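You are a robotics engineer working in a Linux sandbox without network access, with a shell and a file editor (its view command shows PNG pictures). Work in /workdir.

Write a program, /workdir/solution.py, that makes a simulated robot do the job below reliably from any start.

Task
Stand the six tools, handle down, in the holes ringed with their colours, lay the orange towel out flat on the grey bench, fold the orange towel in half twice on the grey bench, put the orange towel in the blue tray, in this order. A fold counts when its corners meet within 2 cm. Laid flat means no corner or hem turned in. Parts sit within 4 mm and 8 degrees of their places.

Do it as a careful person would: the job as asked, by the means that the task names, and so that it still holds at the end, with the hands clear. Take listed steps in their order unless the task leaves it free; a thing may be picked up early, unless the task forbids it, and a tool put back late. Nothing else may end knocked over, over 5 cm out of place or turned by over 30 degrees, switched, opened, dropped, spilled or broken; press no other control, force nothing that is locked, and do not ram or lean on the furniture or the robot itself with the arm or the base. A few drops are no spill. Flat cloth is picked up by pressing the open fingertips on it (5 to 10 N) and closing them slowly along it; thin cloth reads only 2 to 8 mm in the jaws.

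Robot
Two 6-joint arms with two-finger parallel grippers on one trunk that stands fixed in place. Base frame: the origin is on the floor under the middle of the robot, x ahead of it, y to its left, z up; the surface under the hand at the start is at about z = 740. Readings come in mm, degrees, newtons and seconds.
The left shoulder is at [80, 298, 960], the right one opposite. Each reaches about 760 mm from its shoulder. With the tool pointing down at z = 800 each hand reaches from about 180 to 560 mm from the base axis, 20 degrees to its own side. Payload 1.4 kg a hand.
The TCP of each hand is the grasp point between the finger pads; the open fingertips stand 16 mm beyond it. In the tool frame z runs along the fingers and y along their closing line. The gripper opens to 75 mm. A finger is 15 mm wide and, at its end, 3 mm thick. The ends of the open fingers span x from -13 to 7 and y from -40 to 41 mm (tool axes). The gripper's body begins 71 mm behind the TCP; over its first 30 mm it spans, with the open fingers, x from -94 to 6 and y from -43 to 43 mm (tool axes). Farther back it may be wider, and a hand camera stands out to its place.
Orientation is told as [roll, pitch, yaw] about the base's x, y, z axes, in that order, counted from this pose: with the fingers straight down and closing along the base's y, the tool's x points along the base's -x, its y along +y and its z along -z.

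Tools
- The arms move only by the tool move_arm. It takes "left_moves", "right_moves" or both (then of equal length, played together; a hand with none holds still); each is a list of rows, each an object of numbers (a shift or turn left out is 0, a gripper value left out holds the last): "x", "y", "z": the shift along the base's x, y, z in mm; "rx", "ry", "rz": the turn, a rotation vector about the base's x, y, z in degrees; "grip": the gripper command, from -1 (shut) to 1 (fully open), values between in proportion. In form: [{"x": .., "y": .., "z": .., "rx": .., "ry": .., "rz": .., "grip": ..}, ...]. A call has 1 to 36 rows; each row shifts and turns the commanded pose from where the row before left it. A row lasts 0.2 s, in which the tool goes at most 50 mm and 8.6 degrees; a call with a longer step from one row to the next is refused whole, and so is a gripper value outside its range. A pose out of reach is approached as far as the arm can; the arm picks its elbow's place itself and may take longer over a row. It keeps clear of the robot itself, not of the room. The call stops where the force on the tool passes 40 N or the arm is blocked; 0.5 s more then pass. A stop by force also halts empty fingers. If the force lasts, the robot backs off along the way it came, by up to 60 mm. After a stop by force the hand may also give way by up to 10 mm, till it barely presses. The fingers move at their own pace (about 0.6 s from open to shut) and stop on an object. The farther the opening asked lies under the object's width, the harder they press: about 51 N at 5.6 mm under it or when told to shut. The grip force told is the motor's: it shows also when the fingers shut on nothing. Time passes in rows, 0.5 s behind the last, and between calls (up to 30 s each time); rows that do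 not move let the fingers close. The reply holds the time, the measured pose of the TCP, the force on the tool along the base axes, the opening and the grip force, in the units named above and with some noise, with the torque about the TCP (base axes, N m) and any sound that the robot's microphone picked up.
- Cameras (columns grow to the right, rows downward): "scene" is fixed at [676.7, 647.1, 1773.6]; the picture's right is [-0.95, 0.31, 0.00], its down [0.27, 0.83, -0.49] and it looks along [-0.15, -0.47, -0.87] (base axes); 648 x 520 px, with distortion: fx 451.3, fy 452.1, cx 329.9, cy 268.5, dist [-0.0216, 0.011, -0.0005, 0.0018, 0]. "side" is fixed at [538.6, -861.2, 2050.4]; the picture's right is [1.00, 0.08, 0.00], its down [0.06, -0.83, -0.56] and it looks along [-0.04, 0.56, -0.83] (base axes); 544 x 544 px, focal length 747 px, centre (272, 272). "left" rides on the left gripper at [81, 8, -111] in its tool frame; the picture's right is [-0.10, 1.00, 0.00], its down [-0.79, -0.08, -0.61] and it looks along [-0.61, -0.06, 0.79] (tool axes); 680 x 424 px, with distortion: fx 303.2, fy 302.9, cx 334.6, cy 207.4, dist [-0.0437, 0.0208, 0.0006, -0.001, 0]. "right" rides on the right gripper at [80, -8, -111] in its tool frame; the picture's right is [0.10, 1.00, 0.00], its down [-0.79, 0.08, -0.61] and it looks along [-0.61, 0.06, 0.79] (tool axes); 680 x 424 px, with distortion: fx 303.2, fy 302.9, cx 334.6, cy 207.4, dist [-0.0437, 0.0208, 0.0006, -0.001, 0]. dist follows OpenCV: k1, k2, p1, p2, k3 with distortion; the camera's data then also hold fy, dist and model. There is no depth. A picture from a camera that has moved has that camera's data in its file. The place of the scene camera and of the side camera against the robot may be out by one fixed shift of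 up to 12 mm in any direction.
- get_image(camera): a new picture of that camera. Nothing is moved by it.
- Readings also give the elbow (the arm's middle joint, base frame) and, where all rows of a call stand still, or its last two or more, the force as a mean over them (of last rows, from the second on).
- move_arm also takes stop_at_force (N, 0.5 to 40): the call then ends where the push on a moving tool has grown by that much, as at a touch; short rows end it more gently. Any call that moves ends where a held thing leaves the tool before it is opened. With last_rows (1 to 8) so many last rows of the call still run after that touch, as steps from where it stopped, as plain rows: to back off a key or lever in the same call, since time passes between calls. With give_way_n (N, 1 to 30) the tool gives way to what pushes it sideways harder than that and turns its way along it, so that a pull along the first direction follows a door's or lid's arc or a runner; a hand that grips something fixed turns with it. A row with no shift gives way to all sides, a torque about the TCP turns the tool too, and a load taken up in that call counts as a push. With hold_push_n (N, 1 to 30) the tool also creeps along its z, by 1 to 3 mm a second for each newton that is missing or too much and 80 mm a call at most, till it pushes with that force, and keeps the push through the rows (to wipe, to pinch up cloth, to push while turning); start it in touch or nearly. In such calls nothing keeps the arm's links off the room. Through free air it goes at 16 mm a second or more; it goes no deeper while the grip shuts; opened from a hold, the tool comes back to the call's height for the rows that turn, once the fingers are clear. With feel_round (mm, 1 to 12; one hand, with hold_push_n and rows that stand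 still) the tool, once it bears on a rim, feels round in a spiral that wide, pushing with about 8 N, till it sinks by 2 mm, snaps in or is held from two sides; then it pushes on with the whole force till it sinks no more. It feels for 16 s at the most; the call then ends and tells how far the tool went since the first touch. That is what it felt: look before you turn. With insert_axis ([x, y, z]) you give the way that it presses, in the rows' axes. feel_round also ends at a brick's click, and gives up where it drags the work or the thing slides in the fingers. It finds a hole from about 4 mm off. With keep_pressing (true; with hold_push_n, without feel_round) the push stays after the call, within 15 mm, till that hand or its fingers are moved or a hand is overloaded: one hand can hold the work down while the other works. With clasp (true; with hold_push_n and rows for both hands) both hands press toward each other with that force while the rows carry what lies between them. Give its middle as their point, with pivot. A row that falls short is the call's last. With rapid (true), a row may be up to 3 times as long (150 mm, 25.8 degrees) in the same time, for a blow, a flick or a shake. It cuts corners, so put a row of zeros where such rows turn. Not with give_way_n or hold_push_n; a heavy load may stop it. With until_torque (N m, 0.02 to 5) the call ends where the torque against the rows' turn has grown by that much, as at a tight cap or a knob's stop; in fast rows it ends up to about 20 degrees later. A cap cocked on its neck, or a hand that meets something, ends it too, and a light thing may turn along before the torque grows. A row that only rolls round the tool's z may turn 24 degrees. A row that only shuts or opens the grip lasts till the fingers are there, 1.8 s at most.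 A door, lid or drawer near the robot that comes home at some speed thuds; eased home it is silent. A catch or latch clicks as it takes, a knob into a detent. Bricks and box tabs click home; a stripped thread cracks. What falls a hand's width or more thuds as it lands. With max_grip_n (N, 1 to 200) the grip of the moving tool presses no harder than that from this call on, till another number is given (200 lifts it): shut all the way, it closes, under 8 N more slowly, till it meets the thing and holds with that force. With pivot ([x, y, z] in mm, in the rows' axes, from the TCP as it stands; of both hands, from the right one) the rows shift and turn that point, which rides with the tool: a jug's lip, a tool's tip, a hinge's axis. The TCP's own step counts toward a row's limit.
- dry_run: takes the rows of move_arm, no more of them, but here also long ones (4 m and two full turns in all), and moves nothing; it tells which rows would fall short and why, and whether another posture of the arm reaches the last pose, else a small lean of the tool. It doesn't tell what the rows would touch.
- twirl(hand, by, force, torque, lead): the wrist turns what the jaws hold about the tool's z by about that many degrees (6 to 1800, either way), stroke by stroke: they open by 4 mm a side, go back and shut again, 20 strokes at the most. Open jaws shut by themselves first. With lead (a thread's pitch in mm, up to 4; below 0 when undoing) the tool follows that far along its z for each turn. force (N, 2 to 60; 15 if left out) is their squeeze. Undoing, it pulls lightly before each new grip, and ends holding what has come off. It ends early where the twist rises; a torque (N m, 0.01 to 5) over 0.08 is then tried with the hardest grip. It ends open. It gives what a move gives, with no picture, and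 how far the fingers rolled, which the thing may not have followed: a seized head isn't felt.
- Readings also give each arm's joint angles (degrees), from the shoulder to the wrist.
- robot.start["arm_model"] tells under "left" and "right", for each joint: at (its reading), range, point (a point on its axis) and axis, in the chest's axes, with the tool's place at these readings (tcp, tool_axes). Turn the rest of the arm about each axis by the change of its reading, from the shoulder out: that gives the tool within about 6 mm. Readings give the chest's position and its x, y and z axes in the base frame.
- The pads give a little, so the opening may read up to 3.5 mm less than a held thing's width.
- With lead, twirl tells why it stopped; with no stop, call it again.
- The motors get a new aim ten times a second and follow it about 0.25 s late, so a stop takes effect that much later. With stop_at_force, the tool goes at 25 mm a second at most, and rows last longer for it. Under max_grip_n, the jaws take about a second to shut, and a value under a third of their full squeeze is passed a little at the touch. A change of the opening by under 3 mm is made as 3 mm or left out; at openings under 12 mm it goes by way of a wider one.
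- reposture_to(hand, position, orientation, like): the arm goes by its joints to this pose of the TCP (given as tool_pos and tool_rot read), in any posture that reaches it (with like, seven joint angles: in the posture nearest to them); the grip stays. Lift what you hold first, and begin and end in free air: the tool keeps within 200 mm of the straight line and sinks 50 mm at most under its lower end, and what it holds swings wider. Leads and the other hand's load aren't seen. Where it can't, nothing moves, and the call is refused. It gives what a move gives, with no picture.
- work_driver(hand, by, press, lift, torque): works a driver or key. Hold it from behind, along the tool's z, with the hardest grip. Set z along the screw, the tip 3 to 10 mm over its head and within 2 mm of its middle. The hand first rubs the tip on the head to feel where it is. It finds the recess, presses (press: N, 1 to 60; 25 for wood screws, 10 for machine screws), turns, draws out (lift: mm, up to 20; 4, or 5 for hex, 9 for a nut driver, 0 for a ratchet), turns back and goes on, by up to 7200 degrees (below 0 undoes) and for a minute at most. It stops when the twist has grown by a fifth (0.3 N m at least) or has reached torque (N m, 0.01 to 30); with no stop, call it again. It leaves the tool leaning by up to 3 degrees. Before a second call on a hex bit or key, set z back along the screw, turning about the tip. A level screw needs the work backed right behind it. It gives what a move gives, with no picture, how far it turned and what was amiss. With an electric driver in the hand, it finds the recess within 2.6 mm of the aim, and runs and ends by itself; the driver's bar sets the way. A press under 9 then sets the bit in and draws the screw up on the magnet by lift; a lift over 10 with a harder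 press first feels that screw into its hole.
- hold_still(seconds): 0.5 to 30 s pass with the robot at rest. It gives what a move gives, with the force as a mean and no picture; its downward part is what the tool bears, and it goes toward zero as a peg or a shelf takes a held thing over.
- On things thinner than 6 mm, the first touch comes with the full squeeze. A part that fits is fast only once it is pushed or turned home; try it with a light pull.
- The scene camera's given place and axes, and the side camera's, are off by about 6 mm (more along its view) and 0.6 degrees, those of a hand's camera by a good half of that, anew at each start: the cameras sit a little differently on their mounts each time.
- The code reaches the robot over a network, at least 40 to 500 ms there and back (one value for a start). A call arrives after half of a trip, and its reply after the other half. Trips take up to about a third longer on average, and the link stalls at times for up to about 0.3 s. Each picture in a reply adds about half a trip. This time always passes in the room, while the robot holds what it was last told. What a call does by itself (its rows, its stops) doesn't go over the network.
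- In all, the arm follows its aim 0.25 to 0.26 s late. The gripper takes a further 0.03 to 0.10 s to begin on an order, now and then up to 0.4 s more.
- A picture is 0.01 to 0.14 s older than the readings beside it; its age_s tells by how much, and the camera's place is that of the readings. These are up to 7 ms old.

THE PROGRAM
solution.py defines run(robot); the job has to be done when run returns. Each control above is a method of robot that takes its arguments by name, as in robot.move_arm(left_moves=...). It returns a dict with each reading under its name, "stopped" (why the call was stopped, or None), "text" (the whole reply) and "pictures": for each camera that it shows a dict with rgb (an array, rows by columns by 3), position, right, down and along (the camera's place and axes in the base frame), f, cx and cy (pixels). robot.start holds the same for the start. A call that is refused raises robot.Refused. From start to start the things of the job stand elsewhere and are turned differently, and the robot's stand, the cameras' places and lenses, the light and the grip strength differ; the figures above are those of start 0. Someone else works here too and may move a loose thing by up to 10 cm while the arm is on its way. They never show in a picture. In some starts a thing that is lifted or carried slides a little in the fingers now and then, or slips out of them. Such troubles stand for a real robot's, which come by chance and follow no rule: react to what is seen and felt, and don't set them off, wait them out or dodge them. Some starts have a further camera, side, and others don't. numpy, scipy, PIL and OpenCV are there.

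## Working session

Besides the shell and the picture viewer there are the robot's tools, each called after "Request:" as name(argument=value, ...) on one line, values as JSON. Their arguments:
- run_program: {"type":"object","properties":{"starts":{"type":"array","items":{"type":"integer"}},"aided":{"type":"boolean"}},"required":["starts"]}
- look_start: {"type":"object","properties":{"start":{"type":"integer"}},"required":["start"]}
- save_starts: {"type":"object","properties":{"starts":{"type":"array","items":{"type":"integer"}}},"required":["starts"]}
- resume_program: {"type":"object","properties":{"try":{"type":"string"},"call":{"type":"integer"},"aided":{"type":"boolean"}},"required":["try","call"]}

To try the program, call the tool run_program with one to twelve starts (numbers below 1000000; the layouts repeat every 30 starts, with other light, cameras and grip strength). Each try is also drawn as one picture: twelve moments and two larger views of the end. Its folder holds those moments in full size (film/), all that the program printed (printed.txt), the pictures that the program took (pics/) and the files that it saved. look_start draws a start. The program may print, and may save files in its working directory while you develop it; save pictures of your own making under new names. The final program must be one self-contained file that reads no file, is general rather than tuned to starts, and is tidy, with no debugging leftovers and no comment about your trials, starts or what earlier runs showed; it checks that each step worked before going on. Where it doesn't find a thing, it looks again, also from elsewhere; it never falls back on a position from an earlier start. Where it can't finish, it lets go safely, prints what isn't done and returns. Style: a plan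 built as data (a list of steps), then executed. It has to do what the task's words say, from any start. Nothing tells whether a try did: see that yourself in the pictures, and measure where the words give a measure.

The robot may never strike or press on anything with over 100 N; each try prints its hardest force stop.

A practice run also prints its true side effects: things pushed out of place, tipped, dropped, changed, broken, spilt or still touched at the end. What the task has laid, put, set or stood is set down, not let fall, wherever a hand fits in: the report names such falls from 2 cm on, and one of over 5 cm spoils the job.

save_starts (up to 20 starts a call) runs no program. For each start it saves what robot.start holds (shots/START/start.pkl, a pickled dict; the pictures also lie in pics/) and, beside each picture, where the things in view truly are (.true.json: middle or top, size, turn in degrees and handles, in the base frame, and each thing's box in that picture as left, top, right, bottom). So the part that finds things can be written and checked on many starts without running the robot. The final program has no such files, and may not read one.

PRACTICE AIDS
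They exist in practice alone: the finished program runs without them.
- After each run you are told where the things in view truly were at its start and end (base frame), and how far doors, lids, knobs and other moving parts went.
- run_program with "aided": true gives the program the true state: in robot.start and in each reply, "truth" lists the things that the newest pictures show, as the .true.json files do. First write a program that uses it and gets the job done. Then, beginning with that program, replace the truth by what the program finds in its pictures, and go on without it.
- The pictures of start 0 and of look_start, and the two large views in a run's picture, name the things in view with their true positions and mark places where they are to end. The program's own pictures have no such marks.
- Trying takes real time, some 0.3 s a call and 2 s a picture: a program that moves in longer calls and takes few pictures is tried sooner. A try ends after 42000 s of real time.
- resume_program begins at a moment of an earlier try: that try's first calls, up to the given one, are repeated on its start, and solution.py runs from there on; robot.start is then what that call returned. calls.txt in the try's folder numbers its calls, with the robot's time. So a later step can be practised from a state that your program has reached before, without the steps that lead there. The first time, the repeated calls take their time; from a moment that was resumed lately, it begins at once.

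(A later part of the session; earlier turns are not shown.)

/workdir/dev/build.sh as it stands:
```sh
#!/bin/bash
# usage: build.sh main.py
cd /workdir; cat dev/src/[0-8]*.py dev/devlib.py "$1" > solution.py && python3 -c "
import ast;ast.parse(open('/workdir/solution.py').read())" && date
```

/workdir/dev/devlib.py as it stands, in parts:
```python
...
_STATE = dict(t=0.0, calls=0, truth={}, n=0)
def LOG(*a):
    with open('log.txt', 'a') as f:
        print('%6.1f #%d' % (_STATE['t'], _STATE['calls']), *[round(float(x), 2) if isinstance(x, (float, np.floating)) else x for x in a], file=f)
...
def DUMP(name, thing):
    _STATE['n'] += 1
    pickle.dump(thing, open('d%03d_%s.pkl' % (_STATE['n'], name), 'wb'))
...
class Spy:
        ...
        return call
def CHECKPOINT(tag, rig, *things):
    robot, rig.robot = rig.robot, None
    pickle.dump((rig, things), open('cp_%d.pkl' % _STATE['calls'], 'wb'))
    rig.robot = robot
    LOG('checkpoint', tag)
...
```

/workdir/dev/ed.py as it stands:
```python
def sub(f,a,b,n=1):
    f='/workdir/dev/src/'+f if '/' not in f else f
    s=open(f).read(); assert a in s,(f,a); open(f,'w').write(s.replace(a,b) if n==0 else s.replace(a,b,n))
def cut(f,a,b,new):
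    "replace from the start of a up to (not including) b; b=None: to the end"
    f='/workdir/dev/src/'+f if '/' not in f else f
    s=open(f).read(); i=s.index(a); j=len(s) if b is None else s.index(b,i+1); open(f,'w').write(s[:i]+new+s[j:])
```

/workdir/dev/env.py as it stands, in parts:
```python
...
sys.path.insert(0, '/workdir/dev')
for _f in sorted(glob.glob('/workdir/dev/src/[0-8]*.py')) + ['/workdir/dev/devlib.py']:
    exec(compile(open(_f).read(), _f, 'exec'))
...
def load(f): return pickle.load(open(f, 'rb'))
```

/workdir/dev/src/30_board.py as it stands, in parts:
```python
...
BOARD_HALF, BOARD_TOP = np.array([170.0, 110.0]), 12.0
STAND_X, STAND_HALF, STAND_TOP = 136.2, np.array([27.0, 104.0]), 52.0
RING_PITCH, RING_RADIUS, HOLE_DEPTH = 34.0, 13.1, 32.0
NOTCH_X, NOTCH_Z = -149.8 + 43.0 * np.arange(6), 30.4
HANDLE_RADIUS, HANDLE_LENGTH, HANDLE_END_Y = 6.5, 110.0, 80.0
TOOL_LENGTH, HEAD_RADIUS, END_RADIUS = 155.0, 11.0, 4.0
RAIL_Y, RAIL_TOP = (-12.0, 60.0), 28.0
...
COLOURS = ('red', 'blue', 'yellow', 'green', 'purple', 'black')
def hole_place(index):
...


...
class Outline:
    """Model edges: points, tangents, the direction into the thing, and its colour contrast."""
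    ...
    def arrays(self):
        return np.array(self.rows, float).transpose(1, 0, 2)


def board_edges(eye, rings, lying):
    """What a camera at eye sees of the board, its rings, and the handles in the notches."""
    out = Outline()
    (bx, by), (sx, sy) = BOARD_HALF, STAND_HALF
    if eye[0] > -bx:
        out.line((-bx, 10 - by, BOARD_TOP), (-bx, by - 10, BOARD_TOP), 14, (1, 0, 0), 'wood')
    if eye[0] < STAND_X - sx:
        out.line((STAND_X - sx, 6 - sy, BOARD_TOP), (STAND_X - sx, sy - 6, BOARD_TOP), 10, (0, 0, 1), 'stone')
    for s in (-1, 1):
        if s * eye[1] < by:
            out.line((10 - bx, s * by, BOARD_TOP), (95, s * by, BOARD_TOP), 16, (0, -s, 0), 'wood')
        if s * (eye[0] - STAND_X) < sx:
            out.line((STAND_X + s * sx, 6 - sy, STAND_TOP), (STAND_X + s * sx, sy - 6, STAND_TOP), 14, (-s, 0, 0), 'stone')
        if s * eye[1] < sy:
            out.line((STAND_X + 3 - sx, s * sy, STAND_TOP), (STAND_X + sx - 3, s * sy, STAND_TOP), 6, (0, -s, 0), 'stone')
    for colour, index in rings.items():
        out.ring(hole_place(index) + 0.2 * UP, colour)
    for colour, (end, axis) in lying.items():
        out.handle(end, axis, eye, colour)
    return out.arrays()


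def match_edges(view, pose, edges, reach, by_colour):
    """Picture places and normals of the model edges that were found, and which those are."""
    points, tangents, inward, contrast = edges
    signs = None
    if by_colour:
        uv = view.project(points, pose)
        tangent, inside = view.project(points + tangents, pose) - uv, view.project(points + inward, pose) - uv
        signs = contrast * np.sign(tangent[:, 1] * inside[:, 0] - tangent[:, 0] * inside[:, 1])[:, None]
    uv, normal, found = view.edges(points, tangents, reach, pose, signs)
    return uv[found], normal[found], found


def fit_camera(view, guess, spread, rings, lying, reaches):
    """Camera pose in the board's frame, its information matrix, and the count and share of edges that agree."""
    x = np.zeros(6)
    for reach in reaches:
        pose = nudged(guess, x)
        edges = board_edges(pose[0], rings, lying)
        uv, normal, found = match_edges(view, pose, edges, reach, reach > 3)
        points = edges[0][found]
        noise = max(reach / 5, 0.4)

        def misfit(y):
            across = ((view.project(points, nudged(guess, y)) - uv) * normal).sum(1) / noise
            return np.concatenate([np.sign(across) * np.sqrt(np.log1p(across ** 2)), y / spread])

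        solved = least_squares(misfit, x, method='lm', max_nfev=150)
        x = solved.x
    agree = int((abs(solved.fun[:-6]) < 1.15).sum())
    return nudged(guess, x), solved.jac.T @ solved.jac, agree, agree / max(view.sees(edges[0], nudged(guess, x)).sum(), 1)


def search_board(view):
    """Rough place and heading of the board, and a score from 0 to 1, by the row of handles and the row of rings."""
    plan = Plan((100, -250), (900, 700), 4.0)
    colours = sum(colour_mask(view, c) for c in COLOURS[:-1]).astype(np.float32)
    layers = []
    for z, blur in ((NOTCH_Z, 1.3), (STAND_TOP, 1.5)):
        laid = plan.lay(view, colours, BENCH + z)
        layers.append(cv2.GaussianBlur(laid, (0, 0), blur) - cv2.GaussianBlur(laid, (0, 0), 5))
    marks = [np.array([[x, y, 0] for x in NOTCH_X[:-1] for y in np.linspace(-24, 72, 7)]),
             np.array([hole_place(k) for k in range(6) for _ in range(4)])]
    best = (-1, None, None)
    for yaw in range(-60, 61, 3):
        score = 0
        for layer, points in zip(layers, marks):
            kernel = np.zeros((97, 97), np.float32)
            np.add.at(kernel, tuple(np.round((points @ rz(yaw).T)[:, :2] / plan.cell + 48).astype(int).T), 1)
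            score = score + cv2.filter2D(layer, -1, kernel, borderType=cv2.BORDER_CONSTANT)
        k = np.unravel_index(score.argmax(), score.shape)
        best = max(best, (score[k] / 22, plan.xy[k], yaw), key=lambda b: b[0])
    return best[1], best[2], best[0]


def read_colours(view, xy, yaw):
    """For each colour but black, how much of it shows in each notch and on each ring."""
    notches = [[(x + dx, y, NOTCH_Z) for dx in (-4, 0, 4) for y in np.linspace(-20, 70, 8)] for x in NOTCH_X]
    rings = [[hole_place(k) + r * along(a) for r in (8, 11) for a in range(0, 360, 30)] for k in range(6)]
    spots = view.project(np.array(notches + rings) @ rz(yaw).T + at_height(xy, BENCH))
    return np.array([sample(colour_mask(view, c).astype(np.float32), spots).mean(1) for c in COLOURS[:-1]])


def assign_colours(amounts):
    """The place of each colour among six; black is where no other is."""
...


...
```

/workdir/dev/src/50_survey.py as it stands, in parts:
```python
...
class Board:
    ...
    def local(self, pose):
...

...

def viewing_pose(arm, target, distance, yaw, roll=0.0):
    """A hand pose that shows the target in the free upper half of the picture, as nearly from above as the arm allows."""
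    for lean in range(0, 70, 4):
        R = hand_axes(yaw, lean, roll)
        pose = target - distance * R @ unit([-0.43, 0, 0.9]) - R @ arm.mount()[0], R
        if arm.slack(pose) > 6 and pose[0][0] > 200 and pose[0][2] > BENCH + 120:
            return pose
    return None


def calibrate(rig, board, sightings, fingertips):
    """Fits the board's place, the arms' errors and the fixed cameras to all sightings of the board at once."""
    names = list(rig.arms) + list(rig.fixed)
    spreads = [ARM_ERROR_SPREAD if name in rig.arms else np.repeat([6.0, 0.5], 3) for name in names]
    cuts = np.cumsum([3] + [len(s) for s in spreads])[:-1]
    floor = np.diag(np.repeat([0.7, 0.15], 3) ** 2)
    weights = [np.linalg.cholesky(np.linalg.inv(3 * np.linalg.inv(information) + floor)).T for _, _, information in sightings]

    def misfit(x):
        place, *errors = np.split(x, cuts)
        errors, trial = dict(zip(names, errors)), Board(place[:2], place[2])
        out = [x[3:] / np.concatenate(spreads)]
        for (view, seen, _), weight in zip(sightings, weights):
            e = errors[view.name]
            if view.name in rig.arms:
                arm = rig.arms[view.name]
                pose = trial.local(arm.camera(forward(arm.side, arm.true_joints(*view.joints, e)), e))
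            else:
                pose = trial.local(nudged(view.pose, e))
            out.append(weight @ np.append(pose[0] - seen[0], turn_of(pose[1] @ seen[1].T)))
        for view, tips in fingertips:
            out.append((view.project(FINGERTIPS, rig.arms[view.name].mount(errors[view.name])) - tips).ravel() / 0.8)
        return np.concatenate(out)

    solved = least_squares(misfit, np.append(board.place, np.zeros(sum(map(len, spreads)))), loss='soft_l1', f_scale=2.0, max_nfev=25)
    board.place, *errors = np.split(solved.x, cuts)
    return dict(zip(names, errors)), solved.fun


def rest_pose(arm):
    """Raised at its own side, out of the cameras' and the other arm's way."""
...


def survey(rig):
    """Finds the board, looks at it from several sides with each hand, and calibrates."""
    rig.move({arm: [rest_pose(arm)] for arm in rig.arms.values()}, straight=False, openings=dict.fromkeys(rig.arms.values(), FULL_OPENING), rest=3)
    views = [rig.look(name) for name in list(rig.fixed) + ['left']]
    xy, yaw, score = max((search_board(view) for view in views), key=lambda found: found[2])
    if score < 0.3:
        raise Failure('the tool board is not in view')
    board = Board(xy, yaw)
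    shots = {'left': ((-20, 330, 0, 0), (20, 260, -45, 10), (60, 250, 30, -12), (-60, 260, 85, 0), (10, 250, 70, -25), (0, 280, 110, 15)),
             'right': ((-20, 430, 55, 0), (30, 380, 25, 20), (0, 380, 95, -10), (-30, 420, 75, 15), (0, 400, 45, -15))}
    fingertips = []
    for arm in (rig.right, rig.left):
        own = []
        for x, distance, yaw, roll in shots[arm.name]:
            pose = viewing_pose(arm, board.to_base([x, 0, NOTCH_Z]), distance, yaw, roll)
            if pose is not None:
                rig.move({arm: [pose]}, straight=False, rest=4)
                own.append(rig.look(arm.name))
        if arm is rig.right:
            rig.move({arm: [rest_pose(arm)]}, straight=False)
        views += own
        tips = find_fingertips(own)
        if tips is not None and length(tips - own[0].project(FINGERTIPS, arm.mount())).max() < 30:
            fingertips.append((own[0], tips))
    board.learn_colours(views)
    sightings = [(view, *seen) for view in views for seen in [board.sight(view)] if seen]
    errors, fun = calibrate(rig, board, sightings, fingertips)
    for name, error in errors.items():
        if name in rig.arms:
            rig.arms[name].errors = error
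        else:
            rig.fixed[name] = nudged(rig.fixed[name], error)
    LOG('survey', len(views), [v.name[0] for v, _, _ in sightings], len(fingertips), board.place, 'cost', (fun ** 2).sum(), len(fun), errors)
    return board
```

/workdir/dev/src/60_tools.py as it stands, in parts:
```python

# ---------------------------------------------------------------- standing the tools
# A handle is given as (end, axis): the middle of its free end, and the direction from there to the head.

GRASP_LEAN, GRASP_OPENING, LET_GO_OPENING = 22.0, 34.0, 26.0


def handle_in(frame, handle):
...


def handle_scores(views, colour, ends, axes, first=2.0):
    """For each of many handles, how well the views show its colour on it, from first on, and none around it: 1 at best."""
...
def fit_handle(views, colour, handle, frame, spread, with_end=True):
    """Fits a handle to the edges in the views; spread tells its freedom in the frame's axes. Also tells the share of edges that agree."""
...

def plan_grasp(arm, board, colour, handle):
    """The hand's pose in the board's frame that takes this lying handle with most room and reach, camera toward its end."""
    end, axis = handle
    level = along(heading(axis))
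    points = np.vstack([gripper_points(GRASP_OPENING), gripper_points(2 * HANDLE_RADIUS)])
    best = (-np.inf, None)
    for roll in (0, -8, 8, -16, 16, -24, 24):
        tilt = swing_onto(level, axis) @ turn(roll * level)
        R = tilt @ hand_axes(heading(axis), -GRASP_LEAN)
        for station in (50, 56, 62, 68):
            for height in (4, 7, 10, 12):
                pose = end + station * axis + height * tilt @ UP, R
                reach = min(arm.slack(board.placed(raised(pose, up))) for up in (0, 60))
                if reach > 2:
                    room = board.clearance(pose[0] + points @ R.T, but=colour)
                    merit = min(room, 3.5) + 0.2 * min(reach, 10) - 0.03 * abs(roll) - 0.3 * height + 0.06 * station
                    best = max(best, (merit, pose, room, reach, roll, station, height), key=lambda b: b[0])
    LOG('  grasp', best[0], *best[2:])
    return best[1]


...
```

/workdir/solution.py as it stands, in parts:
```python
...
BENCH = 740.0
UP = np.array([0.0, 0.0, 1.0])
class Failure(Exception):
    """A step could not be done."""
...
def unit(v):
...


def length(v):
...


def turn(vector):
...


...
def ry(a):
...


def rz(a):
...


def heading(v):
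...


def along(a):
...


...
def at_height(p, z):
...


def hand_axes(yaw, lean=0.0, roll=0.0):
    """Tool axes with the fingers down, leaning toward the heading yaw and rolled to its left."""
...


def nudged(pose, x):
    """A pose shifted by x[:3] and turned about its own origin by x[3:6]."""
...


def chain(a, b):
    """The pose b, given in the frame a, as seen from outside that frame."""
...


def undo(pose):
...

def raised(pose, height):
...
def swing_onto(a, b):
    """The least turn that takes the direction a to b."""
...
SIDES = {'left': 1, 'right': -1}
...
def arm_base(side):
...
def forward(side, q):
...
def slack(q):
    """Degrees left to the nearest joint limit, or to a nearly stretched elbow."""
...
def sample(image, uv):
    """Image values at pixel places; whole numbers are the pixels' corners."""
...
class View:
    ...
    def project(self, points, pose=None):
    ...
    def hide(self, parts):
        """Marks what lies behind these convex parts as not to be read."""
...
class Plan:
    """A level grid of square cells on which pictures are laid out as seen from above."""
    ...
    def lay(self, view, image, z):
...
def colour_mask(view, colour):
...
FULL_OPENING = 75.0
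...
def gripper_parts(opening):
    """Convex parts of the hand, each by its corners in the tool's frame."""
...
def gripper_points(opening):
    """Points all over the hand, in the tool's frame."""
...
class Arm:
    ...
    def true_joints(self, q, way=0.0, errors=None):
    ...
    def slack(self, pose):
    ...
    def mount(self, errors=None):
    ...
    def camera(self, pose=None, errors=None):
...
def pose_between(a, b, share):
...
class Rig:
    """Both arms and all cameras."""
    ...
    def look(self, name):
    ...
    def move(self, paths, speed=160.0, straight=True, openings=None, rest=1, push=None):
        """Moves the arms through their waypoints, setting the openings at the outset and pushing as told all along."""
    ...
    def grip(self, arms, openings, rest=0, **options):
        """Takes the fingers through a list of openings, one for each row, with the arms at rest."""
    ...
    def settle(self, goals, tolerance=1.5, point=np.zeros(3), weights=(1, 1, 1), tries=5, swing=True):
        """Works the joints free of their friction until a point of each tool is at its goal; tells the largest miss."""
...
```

```bash
cd /workdir && python3 - <<'E'
import sys; sys.path.insert(0,'/workdir/dev')
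from ed import *
cut('30_board.py','def board_edges','def match_edges','''def board_edges(eye, lying):
    """What a camera at eye sees of the board and of the handles that lie on it."""
    out = Outline()
    bx, by = BOARD_HALF
    if eye[0] > -bx:
        out.line((-bx, 10 - by, BOARD_TOP), (-bx, by - 10, BOARD_TOP), 14, (1, 0, 0), 'wood')
    for s in (-1, 1):
        if s * eye[1] < by:
            out.line((10 - bx, s * by, BOARD_TOP), (95, s * by, BOARD_TOP), 16, (0, -s, 0), 'wood')
    for colour, (end, axis) in lying.items():
        out.handle(end, axis, eye, colour)
    return out.arrays()


def stand_edges(eye, rings):
    """What a camera at eye sees of the stand and its rings."""
    out = Outline()
    sx, sy = STAND_HALF
    if eye[0] < STAND_X - sx:
        out.line((STAND_X - sx, 6 - sy, BOARD_TOP), (STAND_X - sx, sy - 6, BOARD_TOP), 10, (0, 0, 1), 'stone')
    for s in (-1, 1):
        if s * (eye[0] - STAND_X) < sx:
            out.line((STAND_X + s * sx, 6 - sy, STAND_TOP), (STAND_X + s * sx, sy - 6, STAND_TOP), 14, (-s, 0, 0), 'stone')
        if s * eye[1] < sy:
            out.line((STAND_X + 3 - sx, s * sy, STAND_TOP), (STAND_X + sx - 3, s * sy, STAND_TOP), 6, (0, -s, 0), 'stone')
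    for colour, index in rings.items():
        out.ring(hole_place(index) + 0.2 * UP, colour)
    return out.arrays()


''')
sub('30_board.py','def fit_camera(view, guess, spread, rings, lying, reaches):\n    """Camera pose in the board\'s frame,','def fit_camera(view, guess, spread, model, reaches):\n    """Camera pose in the frame of the model\'s edges,')
sub('30_board.py','edges = board_edges(pose[0], rings, lying)','edges = model(pose[0])')
cut('30_board.py','def search_board','def read_colours','''def standing_out(plan, views, colours, z, blur):
    """A plan of where these colours show at the height z in narrow patches, by the mean of the views."""
    laid = sum(plan.lay(view, sum(colour_mask(view, c) for c in colours).astype(np.float32), BENCH + z) for view in views)
    laid = laid / np.maximum(sum(plan.lay(view, view.free, BENCH + z) for view in views), min(len(views), 2))
    return cv2.GaussianBlur(laid, (0, 0), blur) - cv2.GaussianBlur(laid, (0, 0), 5)


def best_match(plan, layers, marks, yaws):
    """The score, place and heading at which the layers are highest under their marks."""
    best = (-np.inf, None, None)
    for yaw in yaws:
        score = 0
        for layer, points in zip(layers, marks):
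            kernel = np.zeros((97, 97), np.float32)
            np.add.at(kernel, tuple(np.round((np.array(points) @ rz(yaw).T)[:, :2] / plan.cell + 48).astype(int).T), 1)
            score = score + cv2.filter2D(layer, -1, kernel, borderType=cv2.BORDER_CONSTANT)
        k = np.unravel_index(score.argmax(), score.shape)
        best = max(best, (score[k], plan.xy[k], yaw), key=lambda b: b[0])
    return best


def search_board(view):
    """Rough place and heading of the board, and a score from 0 to 1, by the row of handles and the row of rings."""
    plan = Plan((100, -250), (900, 700), 4.0)
    layers = [standing_out(plan, [view], COLOURS[:-1], z, blur) for z, blur in ((NOTCH_Z, 1.3), (STAND_TOP, 1.5))]
    marks = [[(x, y, 0) for x in NOTCH_X[:-1] for y in np.linspace(-24, 72, 7)], [hole_place(k) for k in range(6) for _ in range(4)]]
    score, xy, yaw = best_match(plan, layers, marks, range(-60, 61, 3))
    return xy, yaw, score / 22


def search_stand(view, rings):
    """Rough place and heading of the stand's frame, by its rings in their order."""
    plan = Plan((100, -250), (900, 700), 4.0)
    layers = [standing_out(plan, [view], [colour], STAND_TOP, 1.0) for colour in COLOURS[:-1]]
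    marks = [[hole_place(rings[colour]) + 10 * along(a) for a in range(0, 360, 45)] for colour in COLOURS[:-1]]
    return best_match(plan, layers, marks, range(-75, 76, 3))[1:]


''')
cut('50_survey.py','# ------','def viewing_pose','''# ---------------------------------------------------------------- what stands on the bench

def box_gap(points, centre, half):
    outside = abs(points - centre) - half
    return (length(np.maximum(outside, 0)) + np.minimum(outside.max(1), 0)).min()


def tool_gap(points, handle):
    end, axis = handle
    s = np.clip((points - end) @ axis, 0, TOOL_LENGTH)
    return (length(points - end - np.outer(s, axis)) - np.where(s > HANDLE_LENGTH + 15, HEAD_RADIUS, HANDLE_RADIUS)).min()


def level_pose(xy, yaw):
    return at_height(xy, BENCH), rz(yaw)


class Fixture:
    """A rigid thing with a frame of its own, which pictures of its edges keep up to date."""
    middle = np.zeros(3)

    def __init__(self, pose):
        self.pose = pose

    @property
    def yaw(self):
        return heading(self.pose[1][:, 0])

    def to_base(self, points):
        return self.pose[0] + np.asarray(points, float) @ self.pose[1].T

    def to_local(self, points):
        return (np.asarray(points, float) - self.pose[0]) @ self.pose[1]

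    def placed(self, pose):
        return chain(self.pose, pose)

    def anchor(self, view, guesses=()):
        """The thing's frame as the view shows it, or None; it is sought where it was and at the guessed frames."""
        trials = [(self.pose, 3.0, 0.5, (6, 4, 3, 2)), (self.pose, 4.0, 0.5, (16, 10, 6, 4, 3, 2))]
        trials += [(guess, 12.0, 1.5, (12, 8, 5, 3, 2)) for guess in guesses]
        best = (None, None, 0, 0.0)
        for frame, shift, twist, reaches in trials:
            fit = fit_camera(view, chain(undo(frame), view.pose), np.repeat([shift, twist], 3), self.edges, reaches)
            best = max(best, fit, key=lambda f: f[2])
            if best[3] > 0.85:
                break
        pose, _, agree, share = best
        frame = chain(view.pose, undo(pose)) if agree >= 22 and share > 0.5 else None
        LOG('   anchor', type(self).__name__, view.name, agree, share, frame and frame[0] + frame[1] @ self.middle - self.to_base(self.middle))
        if frame and agree >= 50:
            R = rz(heading(frame[1][:, 0]))
            self.pose = frame[0] + (frame[1] - R) @ self.middle, R
        return frame


class Board(Fixture):
    """The board: which tool belongs in which notch, and where the tools lie that do not stand yet."""

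    def __init__(self, pose, notches):
        super().__init__(pose)
        self.notches = notches
        self.lying = {colour: self.in_notch(colour) for colour in COLOURS}

    def in_notch(self, colour):
        return np.array([NOTCH_X[self.notches[colour]], HANDLE_END_Y, NOTCH_Z]), np.array([0.0, -1.0, 0.0])

    def edges(self, eye):
        return board_edges(eye, self.lying)

    def gap(self, points, but=None):
        points = self.to_local(points)
        return min([box_gap(points, (0, 0, 0), (*BOARD_HALF, BOARD_TOP))] + [box_gap(points, (-40, y, 0), (130, 4, RAIL_TOP)) for y in RAIL_Y]
                   + [tool_gap(points, handle) for colour, handle in self.lying.items() if colour != but])


class Stand(Fixture):
    """The stand, in the frame that the board has while the stand is at its place on it."""
    middle = np.array([STAND_X, 0.0, STAND_TOP])

    def __init__(self, pose, rings):
        super().__init__(pose)
        self.rings, self.filled = rings, set()

    def hole(self, colour):
        return hole_place(self.rings[colour])

    def in_hole(self, colour):
        return self.hole(colour) - HOLE_DEPTH * UP, UP

    def edges(self, eye):
        return stand_edges(eye, self.rings)

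    def gap(self, points):
        points = self.to_local(points)
        return min([box_gap(points, (STAND_X, 0, 0), (*STAND_HALF, STAND_TOP))] + [tool_gap(points, self.in_hole(c)) for c in self.filled])


class Scene:
    """The robot and all that is known about the bench."""

    def __init__(self, robot):
        self.rig = Rig(robot)
        self.board = self.stand = None

    def clearance(self, points, but=None):
        """The least distance of these points from the bench and the rigid things on it."""
        return min(points[:, 2].min() - BENCH, self.board.gap(points, but), self.stand.gap(points))


# ---------------------------------------------------------------- finding the board and calibrating on it

''')
sub('50_survey.py','def calibrate(rig, board, sightings, fingertips):','''def sight_board(view, frame, model):
    """The camera's pose against the board from this picture alone, with its information matrix, or None."""
    xy, yaw, score = search_board(view)
    frames = [frame, level_pose(xy, yaw)] if score > 0.3 else [frame]
    reaches = (10, 6, 4, 3, 2) if view.name in SIDES else (5, 4, 3, 2)
    fits = [fit_camera(view, chain(undo(f), view.pose), np.repeat([30.0, 4.0], 3), model, reaches) for f in frames]
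    pose, information, agree, share = max(fits, key=lambda fit: fit[2])
    return (pose, information) if agree > 70 and share > 0.6 else None


def calibrate(rig, place, sightings, fingertips):''')
sub('50_survey.py','Board(place[:2], place[2])','undo(level_pose(place, place[2]))')
sub('50_survey.py','trial.local(arm.camera(forward(arm.side, arm.true_joints(*view.joints, e)), e))','chain(trial, arm.camera(forward(arm.side, arm.true_joints(*view.joints, e)), e))')
sub('50_survey.py','trial.local(nudged(view.pose, e))','chain(trial, nudged(view.pose, e))')
sub('50_survey.py','np.append(board.place,','np.append(place,')
sub('50_survey.py','''    board.place, *errors = np.split(solved.x, cuts)
    return dict(zip(names, errors)), solved.fun''','''    place, *errors = np.split(solved.x, cuts)
    return level_pose(place, place[2]), dict(zip(names, errors)), solved.fun''')
sub('50_survey.py','def survey(rig):','def survey(scene):')
sub('50_survey.py','''calibrates."""
''','''calibrates."""
    rig = scene.rig
''')
sub('50_survey.py','    board = Board(xy, yaw)\n','    place, frame = np.append(xy, yaw), level_pose(xy, yaw)\n')
sub('50_survey.py','board.to_base([x, 0, NOTCH_Z])','frame[0] + frame[1] @ [x, 0, NOTCH_Z]')
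cut('50_survey.py','    board.learn_colours','    for name, error in errors','''    amounts = sum(read_colours(view, xy, yaw) for view in views for xy, yaw, score in [search_board(view)] if score > 0.3)
    board = scene.board = Board(frame, assign_colours(amounts[:, :6]))
    stand = scene.stand = Stand(frame, assign_colours(amounts[:, 6:]))
    sightings = [(view, *seen) for view in views for seen in [sight_board(view, frame, lambda eye: np.hstack([board.edges(eye), stand.edges(eye)]))] if seen]
    frame, errors, fun = calibrate(rig, place, sightings, fingertips)
    board.pose = stand.pose = frame
''')
sub('50_survey.py',"len(fingertips), board.place, 'cost', (fun ** 2).sum(), len(fun), errors)\n    return board\n","len(fingertips), frame[0], board.yaw, 'cost', (fun ** 2).sum(), len(fun), errors)\n")
sub('30_board.py','return np.array(self.rows, float).transpose(1, 0, 2)','return np.array(self.rows, float).reshape(-1, 4, 3).transpose(1, 0, 2)')
cut('60_tools.py','def plan_grasp',None,'''def lying_handle(views, colour, middle, yaw):
    """The handle that lies near this middle and heading, from two views or more, with its score."""
    rng = np.random.default_rng(0)
    mean, spread = np.array([*middle, yaw, 0.0]), np.array([9, 9, 12, 6, 7.0])
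    for _ in range(6):
        x = mean + spread * rng.standard_normal((1200, 5))
        axes = np.column_stack([np.cos(np.radians(x[:, 3])), np.sin(np.radians(x[:, 3])), np.tan(np.radians(x[:, 4]))])
        axes = unit(axes)
        scores = handle_scores(views, colour, x[:, :3] - HANDLE_LENGTH / 2 * axes, axes)
        elite = x[np.argsort(scores)[-40:]]
        mean, spread = elite.mean(0), 1.3 * elite.std(0) + 0.2
    k = scores.argmax()
    middle, axis = x[k, :3], axes[k]

    def head_shows(way):
        line = middle + np.outer(np.arange(4.0, 32, 2) + HANDLE_LENGTH / 2, way)
        side = 17 * unit(np.cross(way, UP))
        shown = [sample(v.lab, v.project(np.array([line - side / 6, line, line + side / 6, line - side, line + side]))) for v in views]
        return np.mean([length(s[:3, None] - s[None, 3:]).min(1).mean() for s in shown])

    axis = max((axis, -axis), key=head_shows)
    return fit_handle(views, colour, (middle - HANDLE_LENGTH / 2 * axis, axis), np.eye(3), np.full(6, 3.0))[0], scores[k]


def look_at(rig, arm, target, distance, swerve=0.0):
    """A picture of the target from above by this hand, or None if it is out of the arm's range."""
    pose = viewing_pose(arm, target, distance, heading(target - arm_base(arm.side)) + swerve)
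    if pose is None:
        return None
    rig.move({arm: [raised(arm.pose, max(pose[0][2] - arm.pose[0][2], 0)), (at_height(pose[0], max(pose[0][2], BENCH + 215)), pose[1])]}, straight=False, rest=4)
    return rig.look(arm.name)


def withdraw(rig):
    """Raises both hands and takes them to their rest."""
    rig.move({arm: [raised(arm.pose, max(BENCH + 215 - arm.pose[0][2], 0))] for arm in rig.arms.values()}, rest=0)
    rig.move({arm: [rest_pose(arm)] for arm in rig.arms.values()}, straight=False, rest=3)


def find_fixtures(scene):
    """Looks for the stand and the board anew; returns the views."""
    rig, board, stand = scene.rig, scene.board, scene.stand
    withdraw(rig)
    views = [rig.look(name) for name in rig.fixed]
    found = set()
    for fixture, shift, swerve in ((stand, 0, 20), (board, 0, -20), (stand, -90, 40), (stand, 90, -30)):
        if fixture not in found:
            view = look_at(rig, rig.left, fixture.to_base(fixture.middle + [0, shift, 0]), 360, swerve)
            if view:
                views.append(view)
                if stand.anchor(view, [level_pose(*search_stand(view, stand.rings))]):
                    found.add(stand)
                if board.anchor(view, [stand.pose, level_pose(*search_board(view)[:2])]):
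                    found.add(board)
    if stand not in found:
        raise Failure('the stand is not in view')
    return views


def find_tool(scene, colour, views):
    """Finds a tool that is not where it was, first roughly by the given views and then from close by."""
    rig, board = scene.rig, scene.board
    board.lying.pop(colour, None)
    plan = Plan((120, -200), (860, 560), 4.0)
    for further in ((), ((350, 50), (600, 50), (350, 430), (600, 430))):
        views = views + [view for xy in further for view in [look_at(rig, rig.left, at_height(xy, BENCH), 400)] if view]
        marks = [[(s, 0, 0) for s in np.linspace(-48, 48, 13)]]
        layers = {z: standing_out(plan, views, [colour], z, 1.0) for z in (7, 19, 31, 43)}
        for _ in range(3):
            (score, xy, yaw), z = max(((best_match(plan, [layer], marks, range(0, 180, 8)), z) for z, layer in layers.items()), key=lambda b: b[0][0])
            middle = at_height(xy, BENCH + z)
            close = [view for swerve in (-40, 40) for view in [look_at(rig, rig.left, middle, 270, swerve)] if view]
            if len(close) == 2:
                handle, score = lying_handle(close, colour, middle, yaw)
                LOG('  candidate', middle, yaw, score, handle[0], handle[1] * 57.3)
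                if score > 0.5:
                    board.lying[colour] = handle_in(undo(board.pose), handle)
                    return
            for layer in layers.values():
                layer[length(plan.xy - xy) < 40] = 0
    raise Failure('it is nowhere to be seen')


def plan_grasp(scene, colour, handle, stations):
    """The hand's pose that takes this handle with most room and reach, with the camera toward the handle's end; or None."""
    end, axis = handle
    level = along(heading(axis))
    points = np.vstack([gripper_points(GRASP_OPENING), gripper_points(2 * HANDLE_RADIUS)])
    best = (-4.0, None)
    for roll in (0, -8, 8, -16, 16, -24, 24, -34, 34):
        tilt = swing_onto(level, axis) @ turn(roll * level)
        R = tilt @ hand_axes(heading(axis), -GRASP_LEAN)
        for station in stations:
            for height in (4, 7, 10, 12):
                pose = end + station * axis + height * tilt @ UP, R
                reach = min(scene.rig.left.slack(raised(pose, up)) for up in (0, 60))
                if reach > 2:
                    room = scene.clearance(pose[0] + points @ R.T, but=colour)
                    merit = min(room, 3.5) + 0.2 * min(reach, 10) - 0.03 * abs(roll) - 0.3 * height + 0.06 * (station - stations[0])
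                    best = max(best, (merit, pose, room, reach, roll, station, height), key=lambda b: b[0])
    LOG('  grasp', best[0], *best[2:])
    return best[1]


def holds_tool(arm):
    return 7 < arm.width < 16


def take_tool(scene, colour):
    """Picks up a lying tool; returns its handle in the hand's frame."""
    rig, board, arm = scene.rig, scene.board, scene.rig.left
    end, axis = handle = handle_in(board.pose, board.lying[colour])
    grasp = (plan_grasp(scene, colour, handle, (50, 56, 62, 68))
             or plan_grasp(scene, colour, (end + HANDLE_LENGTH * axis, -axis), (48, 54, 60)))
    if grasp is None:
        raise Failure('the hand cannot get at it')
    held = handle_in(undo(grasp), handle)
    hover = raised(grasp, 55)
    above = at_height(hover[0], max(hover[0][2] + 40, min(arm.pose[0][2], BENCH + 170))), hover[1]
    rig.move({arm: [above], rig.right: [rest_pose(rig.right)]}, straight=False, openings={arm: GRASP_OPENING}, rest=0)
    rig.move({arm: [hover]}, rest=3)
    view = rig.look('left')
    if abs(board.lying[colour][0] - board.in_notch(colour)[0]).max() < 8:
        handle = handle_in(board.anchor(view) or board.pose, board.lying[colour])
    seen, share = fit_handle([view], colour, handle, rz(heading(axis)), np.array([8, 3, 0.5, 0.3, 0.3, 2.0]))
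    score = handle_scores([view], colour, seen[0][None], seen[1][None])[0]
    LOG('  lying', seen[0] - handle[0], seen[1] * 57.3, share, score)
    if share < 0.6 or score < 0.35:
        raise Failure('it has moved')
    R = swing_onto(axis, seen[1]) @ grasp[1]
    grasp = seen[0] - R @ held[0], R
    rig.move({arm: [raised(grasp, 25)]}, speed=90, rest=2)
    rig.settle({arm: raised(grasp, 25)}, 2.0, weights=(1, 1, 0.4))
    rig.move({arm: [grasp]}, speed=50, rest=2)
    LOG('  settled', rig.settle({arm: grasp}, 1.3), arm.pose[0] - grasp[0])
    rig.grip([arm], [24, 16, 0], rest=2)
    end, axis = handle_in(undo(arm.pose), seen)
    del board.lying[colour]
    rig.move({arm: [raised(grasp, 25)]}, speed=60, rest=0)
    if not holds_tool(arm):
        raise Failure('it is not in the fingers')
    return end * [1, 0, 1], unit(axis * [1, 0, 1])


def lay_tool_back(scene, colour, held):
    """Lays the held tool into its notch and lets go."""
    rig, board, arm = scene.rig, scene.board, scene.rig.left
    end, axis = handle_in(board.pose, board.in_notch(colour))
    R = hand_axes(heading(axis) + (180 if held[1][0] > 0 else 0), -GRASP_LEAN)
    R = swing_onto(R @ held[1], axis) @ R
    R = max((turn(roll * axis) @ R for roll in (0, -12, 12, -24, 24)), key=lambda R: min(arm.slack((end - R @ held[0], R)), 8))
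    goal = end + 2 * UP - R @ held[0], R
    rig.move({arm: [raised(arm.pose, max(BENCH + 150 - arm.pose[0][2], 0)), raised(goal, 110)]}, straight=False, rest=0)
    for height in (25, 0):
        rig.move({arm: [raised(goal, height)]}, speed=70, rest=2)
        rig.settle({arm: raised(goal, height)}, 2.0, tries=2)
    rig.grip([arm], [18, GRASP_OPENING], rest=2)
    rig.move({arm: [raised(goal, 70)]})
    board.lying[colour] = board.in_notch(colour)


def watching_pose(scene, colour):
    """Where the right hand sees a hole from the side, past the tools that stand."""
    stand, arm = scene.stand, scene.rig.right
    target, R = stand.to_base(stand.hole(colour) + 20 * UP), hand_axes(stand.yaw + 58, 50)
    poses = [(target - distance * R @ unit([-0.43, 0, 0.9]) - R @ arm.mount()[0], R) for distance in range(300, 520, 20)]
    return next((pose for pose in poses if arm.slack(pose) > 5), rest_pose(arm))


def upright_pose(held, end):
    """The hand's pose, in the stand's frame, that holds the tool upright with its handle's end at this place."""
    R = hand_axes(0, 90 - GRASP_LEAN)
    R = swing_onto(R @ held[1], UP) @ R
    return end - R @ held[0], R


def measure_held(scene, colour, held):
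    """Looks at the held tool with both hands; returns its handle in the hand's frame, and the stand's frame if the left hand saw it."""
    rig, stand, arm = scene.rig, scene.stand, scene.rig.left
    views = [rig.look('right'), rig.look('left')]
    if not holds_tool(arm):
        raise Failure('it has slipped out of the fingers')
    DUMP('held', ([copy.deepcopy(v) for v in views], stand, held, colour, arm))
    aside = stand.anchor(views[0])
    if aside is None:
        raise Failure('the stand has moved')
    frame = stand.anchor(views[1])
    views[0].pose = chain(frame or aside, chain(undo(aside), views[0].pose))
    parts = [arm.pose[0] + part @ arm.pose[1].T for part in gripper_parts(arm.width + 2)]
    ring = stand.to_base([stand.hole(colour) + (RING_RADIUS + 1) * along(a) for a in range(0, 360, 30)])
    views[0].hide(parts + [ring])
    views[1].hide([np.vstack(parts[3:6] + parts[8:11]), ring])
    slips = np.array([(angle, slide) for angle in range(-30, 31, 2) for slide in range(-30, 31, 2)])
    ends, axes = np.array([handle_in((arm.pose[0], arm.pose[1] @ ry(a)), (held[0] + s * held[1], held[1])) for a, s in slips]).transpose(1, 0, 2)
    scores = handle_scores(views, colour, ends, axes) - 0.002 * abs(slips).sum(1)
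    k = scores.argmax()
    seen, share = fit_handle(views, colour, (ends[k], axes[k]), arm.pose[1], np.array([3, 1.5, 3, 1.5, 4, 1.5]))
    found = handle_in(undo(arm.pose), seen)
    over = handle_in(undo(frame or aside), seen)
    LOG('  measured', scores[k], share, found[0], found[1] * 57.3, 'over hole', over[0] - stand.hole(colour), over[1] * 57.3, frame is None)
    if scores[k] < 0.25:
        raise Failure('it does not sit in the fingers as it should')
    return found, frame


def aim_at_hole(scene, colour, held):
    """Looks and corrects until the handle's end is just over its hole."""
    rig, stand, arm = scene.rig, scene.stand, scene.rig.left
    aim = stand.hole(colour) + HOLE_AIM
    for attempt in range(7):
        held, seen = measure_held(scene, colour, held)
        frame = seen or stand.pose
        end, axis = handle_in(undo(frame), handle_in(arm.pose, held))
        miss = end - aim
        near = length(axis[:2]) < 0.04 and miss[2] < 12
        if seen and near and abs(miss[0]) < 1.8 + 0.1 * attempt and abs(miss[1]) < 1.0 + 0.1 * attempt:
            break
        goal = chain(frame, upright_pose(held, aim + 6 * UP))
        fine = near and length(miss[:2]) < 5
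        if not fine:
            rig.move({arm: [raised(goal, max(miss[2] - 14, 0)), goal]}, speed=50, rest=2)
        rig.settle({arm: goal}, 0.7 if fine else 1.0, held[0], (1, 1, 0.4), swing=not fine)
    return held, frame


def lower_into_hole(scene, colour, held, frame):
    """Lowers the handle to the bottom of the hole, as far as the hand has room; tells whether it went in."""
    rig, arm = scene.rig, scene.rig.left
    aim, above = scene.stand.hole(colour) + HOLE_AIM, arm.pose

    def miss():
        return handle_in(undo(frame), handle_in(arm.pose, held))[0] - aim

    def pose_at(ahead, depth):
        return above[0] + frame[1] @ [ahead - first[0], 0, -depth - first[2]], above[1]

    first = miss()
    for ahead, depth in ((0, 8), (-3, 9), (0, 13)):
        rig.move({arm: [pose_at(ahead, depth)]}, speed=25, rest=2)
        LOG('  down', depth, miss(), arm.force)
        if miss()[2] < -5.5:
            break
    else:
        rig.move({arm: [raised(above, 3)]}, speed=40, rest=2)
        return False
    points = gripper_points(LET_GO_OPENING) @ above[1].T
    deepest = next((d for d in np.arange(HOLE_DEPTH - 1, 18, -1) if scene.clearance(pose_at(0, d)[0] + points) > 2.5), 18)
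    for depth in (17, deepest):
        rig.move({arm: [pose_at(0.4, depth)]}, speed=25, rest=2)
    LOG('  down', depth, miss(), arm.force)
    return miss()[2] < -12


def put_in_hole(scene, colour, held):
    """Turns the held tool upright, sets it down in its hole, and backs away."""
    rig, stand, arm = scene.rig, scene.stand, scene.rig.left
    hole, watch = stand.hole(colour), watching_pose(scene, colour)
    rig.move({arm: [raised(arm.pose, max(BENCH + 115 - arm.pose[0][2], 0))] + [stand.placed(upright_pose(held, hole + way)) for way in ([-65, 0, 50], 25 * UP)],
              rig.right: [rig.right.pose, pose_between(rig.right.pose, watch, 0.6), watch]}, speed=120, rest=3)
    for _ in range(4):
        held, frame = aim_at_hole(scene, colour, held)
        if lower_into_hole(scene, colour, held, frame):
            break
    else:
        raise Failure('it does not go into its hole')
    rig.grip([arm], [17, LET_GO_OPENING], rest=2)
    (p, R), back = arm.pose, -along(stand.yaw)
    rig.move({arm: [(p + 35 * back + 16 * UP, R), (p + 70 * back + 70 * UP, R)]}, speed=70, rest=1)


def stands_in_hole(scene, colour, view):
    frame = scene.stand.anchor(view)
    if frame is None:
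        return False
    end, axis = handle_in(frame, scene.stand.in_hole(colour))
    axes = unit(axis + [(x, y, 0) for x in (-0.03, 0, 0.03) for y in (-0.03, 0, 0.03)])
    score = handle_scores([view], colour, np.tile(end, (len(axes), 1)), axes, HOLE_DEPTH + 4).max()
    LOG('  STANDS', colour, score, [(o['tilt'], o['foot_top_z'][0]) for n, o in _STATE['truth'].items() if n.startswith(colour + ' ') and 'tray' not in n])
    return score > 0.5


def stand_tool(scene, colour):
    """Stands one tool in its hole, looking for things anew whenever they are not as expected."""
    rig, arm = scene.rig, scene.rig.left
    held = trouble = None
    for attempt in range(6):
        try:
            if trouble:
                views = find_fixtures(scene)
                if held and not holds_tool(arm):
                    held = None
                if held and attempt >= 3:
                    held = lay_tool_back(scene, colour, held)
                if not held:
                    rig.move({arm: [rest_pose(arm)], rig.right: [watching_pose(scene, colour)]}, straight=False, openings={arm: FULL_OPENING}, rest=3)
                    if stands_in_hole(scene, colour, rig.look('right')):
                        break
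                    rig.move({rig.right: [rest_pose(rig.right)]}, straight=False)
                    find_tool(scene, colour, views)
            held = held or take_tool(scene, colour)
            if held[1][0] > 0:
                held = lay_tool_back(scene, colour, held)
                held = take_tool(scene, colour)
            put_in_hole(scene, colour, held)
            held = None
            if stands_in_hole(scene, colour, rig.look('right')):
                break
            raise Failure('it does not stand in its hole')
        except Failure as failure:
            trouble = failure
            LOG('TROUBLE', colour, failure)
    else:
        if held and holds_tool(arm):
            lay_tool_back(scene, colour, held)
        raise trouble
    scene.stand.filled.add(colour)
''')
sub('60_tools.py','GRASP_LEAN, GRASP_OPENING, LET_GO_OPENING = 22.0, 34.0, 26.0','''GRASP_LEAN, GRASP_OPENING, LET_GO_OPENING = 22.0, 34.0, 26.0
# A handle that meets the near rim slides in as the wrist yields, one on the far rim jams: so aim a little short.
HOLE_AIM = np.array([-0.6, 0.0, 0.0])''')
cut('/workdir/dev/devlib.py','def CHECKPOINT',None,'''def CHECKPOINT(tag, scene, *things):
    robot, scene.rig.robot = scene.rig.robot, None
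    pickle.dump((scene, things), open('cp_%d.pkl' % _STATE['calls'], 'wb'))
    scene.rig.robot = robot
    LOG('checkpoint', tag)
def RESTORE(robot, path):
    scene, things = pickle.load(open(path, 'rb'))
    scene.rig.robot = robot
    _STATE['calls'] = int(path.split('_')[-1][:-4])
    return (scene, *things)
''')
E
cat > dev/t2.py <<'E'

def run(robot):
    robot = Spy(robot)
    scene = Scene(robot); rig = scene.rig
    survey(scene)
    CHECKPOINT('surveyed', scene)
    for colour in ('green', 'purple', 'yellow', 'black', 'blue', 'red'):
        LOG(colour)
        try:
            stand_tool(scene, colour)
        except Failure as e:
            LOG('FAILED', colour, e)
            CHECKPOINT('failed', scene)
            return
    withdraw(rig)
    rig.grip([rig.left], [75], rest=3)
    CHECKPOINT('tools', scene)
    DUMP('top', [rig.look(n) for n in rig.fixed])
E
dev/build.sh dev/t2.py; python3 -m pyflakes solution.py 2>&1 | head
```

```text
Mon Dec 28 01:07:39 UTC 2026
python3.13: No module named pyflakes
```

Request:
run_program(starts=[9,8], aided=true)

```text
start 9: the program ran to its end; ended at 464 s after 227 calls; force stops 0; side effects: none; picture: runs/010_start9/film.png
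truly, at the start (base frame, mm): tool stand middle [630.0, 307.0, 772.0], turned -70.0 degrees; red mop brush middle [361.0, 211.0, 770.0], turned 20.0 degrees; blue ball stylus middle [401.0, 228.0, 770.0], turned 20.0 degrees; yellow sponge stick middle [442.0, 241.0, 770.0], turned 20.0 degrees; green rubber shaper middle [481.0, 260.0, 770.0], turned 20.0 degrees; purple liner brush middle [522.0, 271.0, 770.0], turned 20.0 degrees; black hole punch middle [563.0, 285.0, 770.0], turned 20.0 degrees; orange towel middle [509.0, -27.0, 762.0], its own corners [[435.0, 19.0, 743.0], [503.0, -89.0, 745.0], [628.0, -125.0, 747.0], [494.0, 34.0, 764.0]], 30% lying open; grey bench top [530.0, -35.0, 740.0], turned -90.0 degrees; blue tray top [441.0, -336.0, 744.0], turned -79.0 degrees; tool board middle [502.0, 260.0, 754.0], turned -70.0 degrees; blue tray middle [441.0, -336.0, 755.0], turned -79.0 degrees
truly, at the end (base frame, mm): tool stand middle [630.0, 307.0, 772.0], turned -70.0 degrees; red mop brush middle [361.0, 211.0, 770.0], turned 20.0 degrees; blue ball stylus middle [401.0, 228.0, 770.0], turned 20.0 degrees; yellow sponge stick middle [442.0, 241.0, 770.0], turned 20.0 degrees; green rubber shaper middle [609.0, 353.0, 834.0], turned 35.0 degrees; purple liner brush middle [522.0, 271.0, 770.0], turned 20.0 degrees; black hole punch middle [563.0, 285.0, 770.0], turned 20.0 degrees; orange towel middle [509.0, -27.0, 762.0], its own corners [[435.0, 19.0, 743.0], [503.0, -89.0, 745.0], [628.0, -125.0, 747.0], [494.0, 34.0, 764.0]], 30% lying open; grey bench top [530.0, -35.0, 740.0], turned -90.0 degrees; blue tray top [441.0, -336.0, 744.0], turned -79.0 degrees; tool board middle [502.0, 260.0, 754.0], turned -70.0 degrees; blue tray middle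 [441.0, -336.0, 755.0], turned -79.0 degrees

start 8: the program ran to its end; ended at 399 s after 248 calls; force stops 0; side effects: none; picture: runs/010_start8/film.png
truly, at the start (base frame, mm): tool stand middle [562.0, 202.0, 772.0], turned -110.0 degrees; red mop brush middle [295.0, 302.0, 770.0], turned -20.0 degrees; blue ball stylus middle [336.0, 289.0, 770.0], turned -20.0 degrees; yellow sponge stick middle [376.0, 273.0, 770.0], turned -20.0 degrees; green rubber shaper middle [418.0, 262.0, 770.0], turned -20.0 degrees; purple liner brush middle [457.0, 244.0, 770.0], turned -20.0 degrees; black hole punch middle [497.0, 228.0, 770.0], turned -20.0 degrees; orange towel middle [508.0, -28.0, 762.0], its own corners [[435.0, 20.0, 743.0], [503.0, -89.0, 745.0], [628.0, -124.0, 747.0], [490.0, 29.0, 764.0]], 29% lying open; grey bench top [530.0, -35.0, 740.0], turned -90.0 degrees; blue tray top [479.0, -308.0, 744.0], turned -94.0 degrees; tool board middle [435.0, 248.0, 754.0], turned -110.0 degrees; blue tray middle [479.0, -308.0, 755.0], turned -94.0 degrees
truly, at the end (base frame, mm): tool stand middle [562.0, 202.0, 772.0], turned -110.0 degrees; red mop brush middle [555.0, 185.0, 838.0], turned -5.0 degrees; blue ball stylus middle [591.0, 282.0, 836.0], turned -4.0 degrees; yellow sponge stick middle [545.0, 153.0, 837.0], turned -5.0 degrees; green rubber shaper middle [579.0, 250.0, 833.0], turned -5.0 degrees; purple liner brush middle [567.0, 218.0, 837.0], turned -8.0 degrees; black hole punch middle [532.0, 122.0, 837.0], turned -6.0 degrees; orange towel middle [508.0, -28.0, 762.0], its own corners [[435.0, 20.0, 743.0], [503.0, -89.0, 745.0], [628.0, -124.0, 747.0], [490.0, 29.0, 764.0]], 29% lying open;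 grey bench top [530.0, -35.0, 740.0], turned -90.0 degrees; blue tray top [479.0, -308.0, 744.0], turned -94.0 degrees; tool board middle [435.0, 249.0, 754.0], turned -110.0 degrees; blue tray middle [479.0, -308.0, 755.0], turned -94.0 degrees
```

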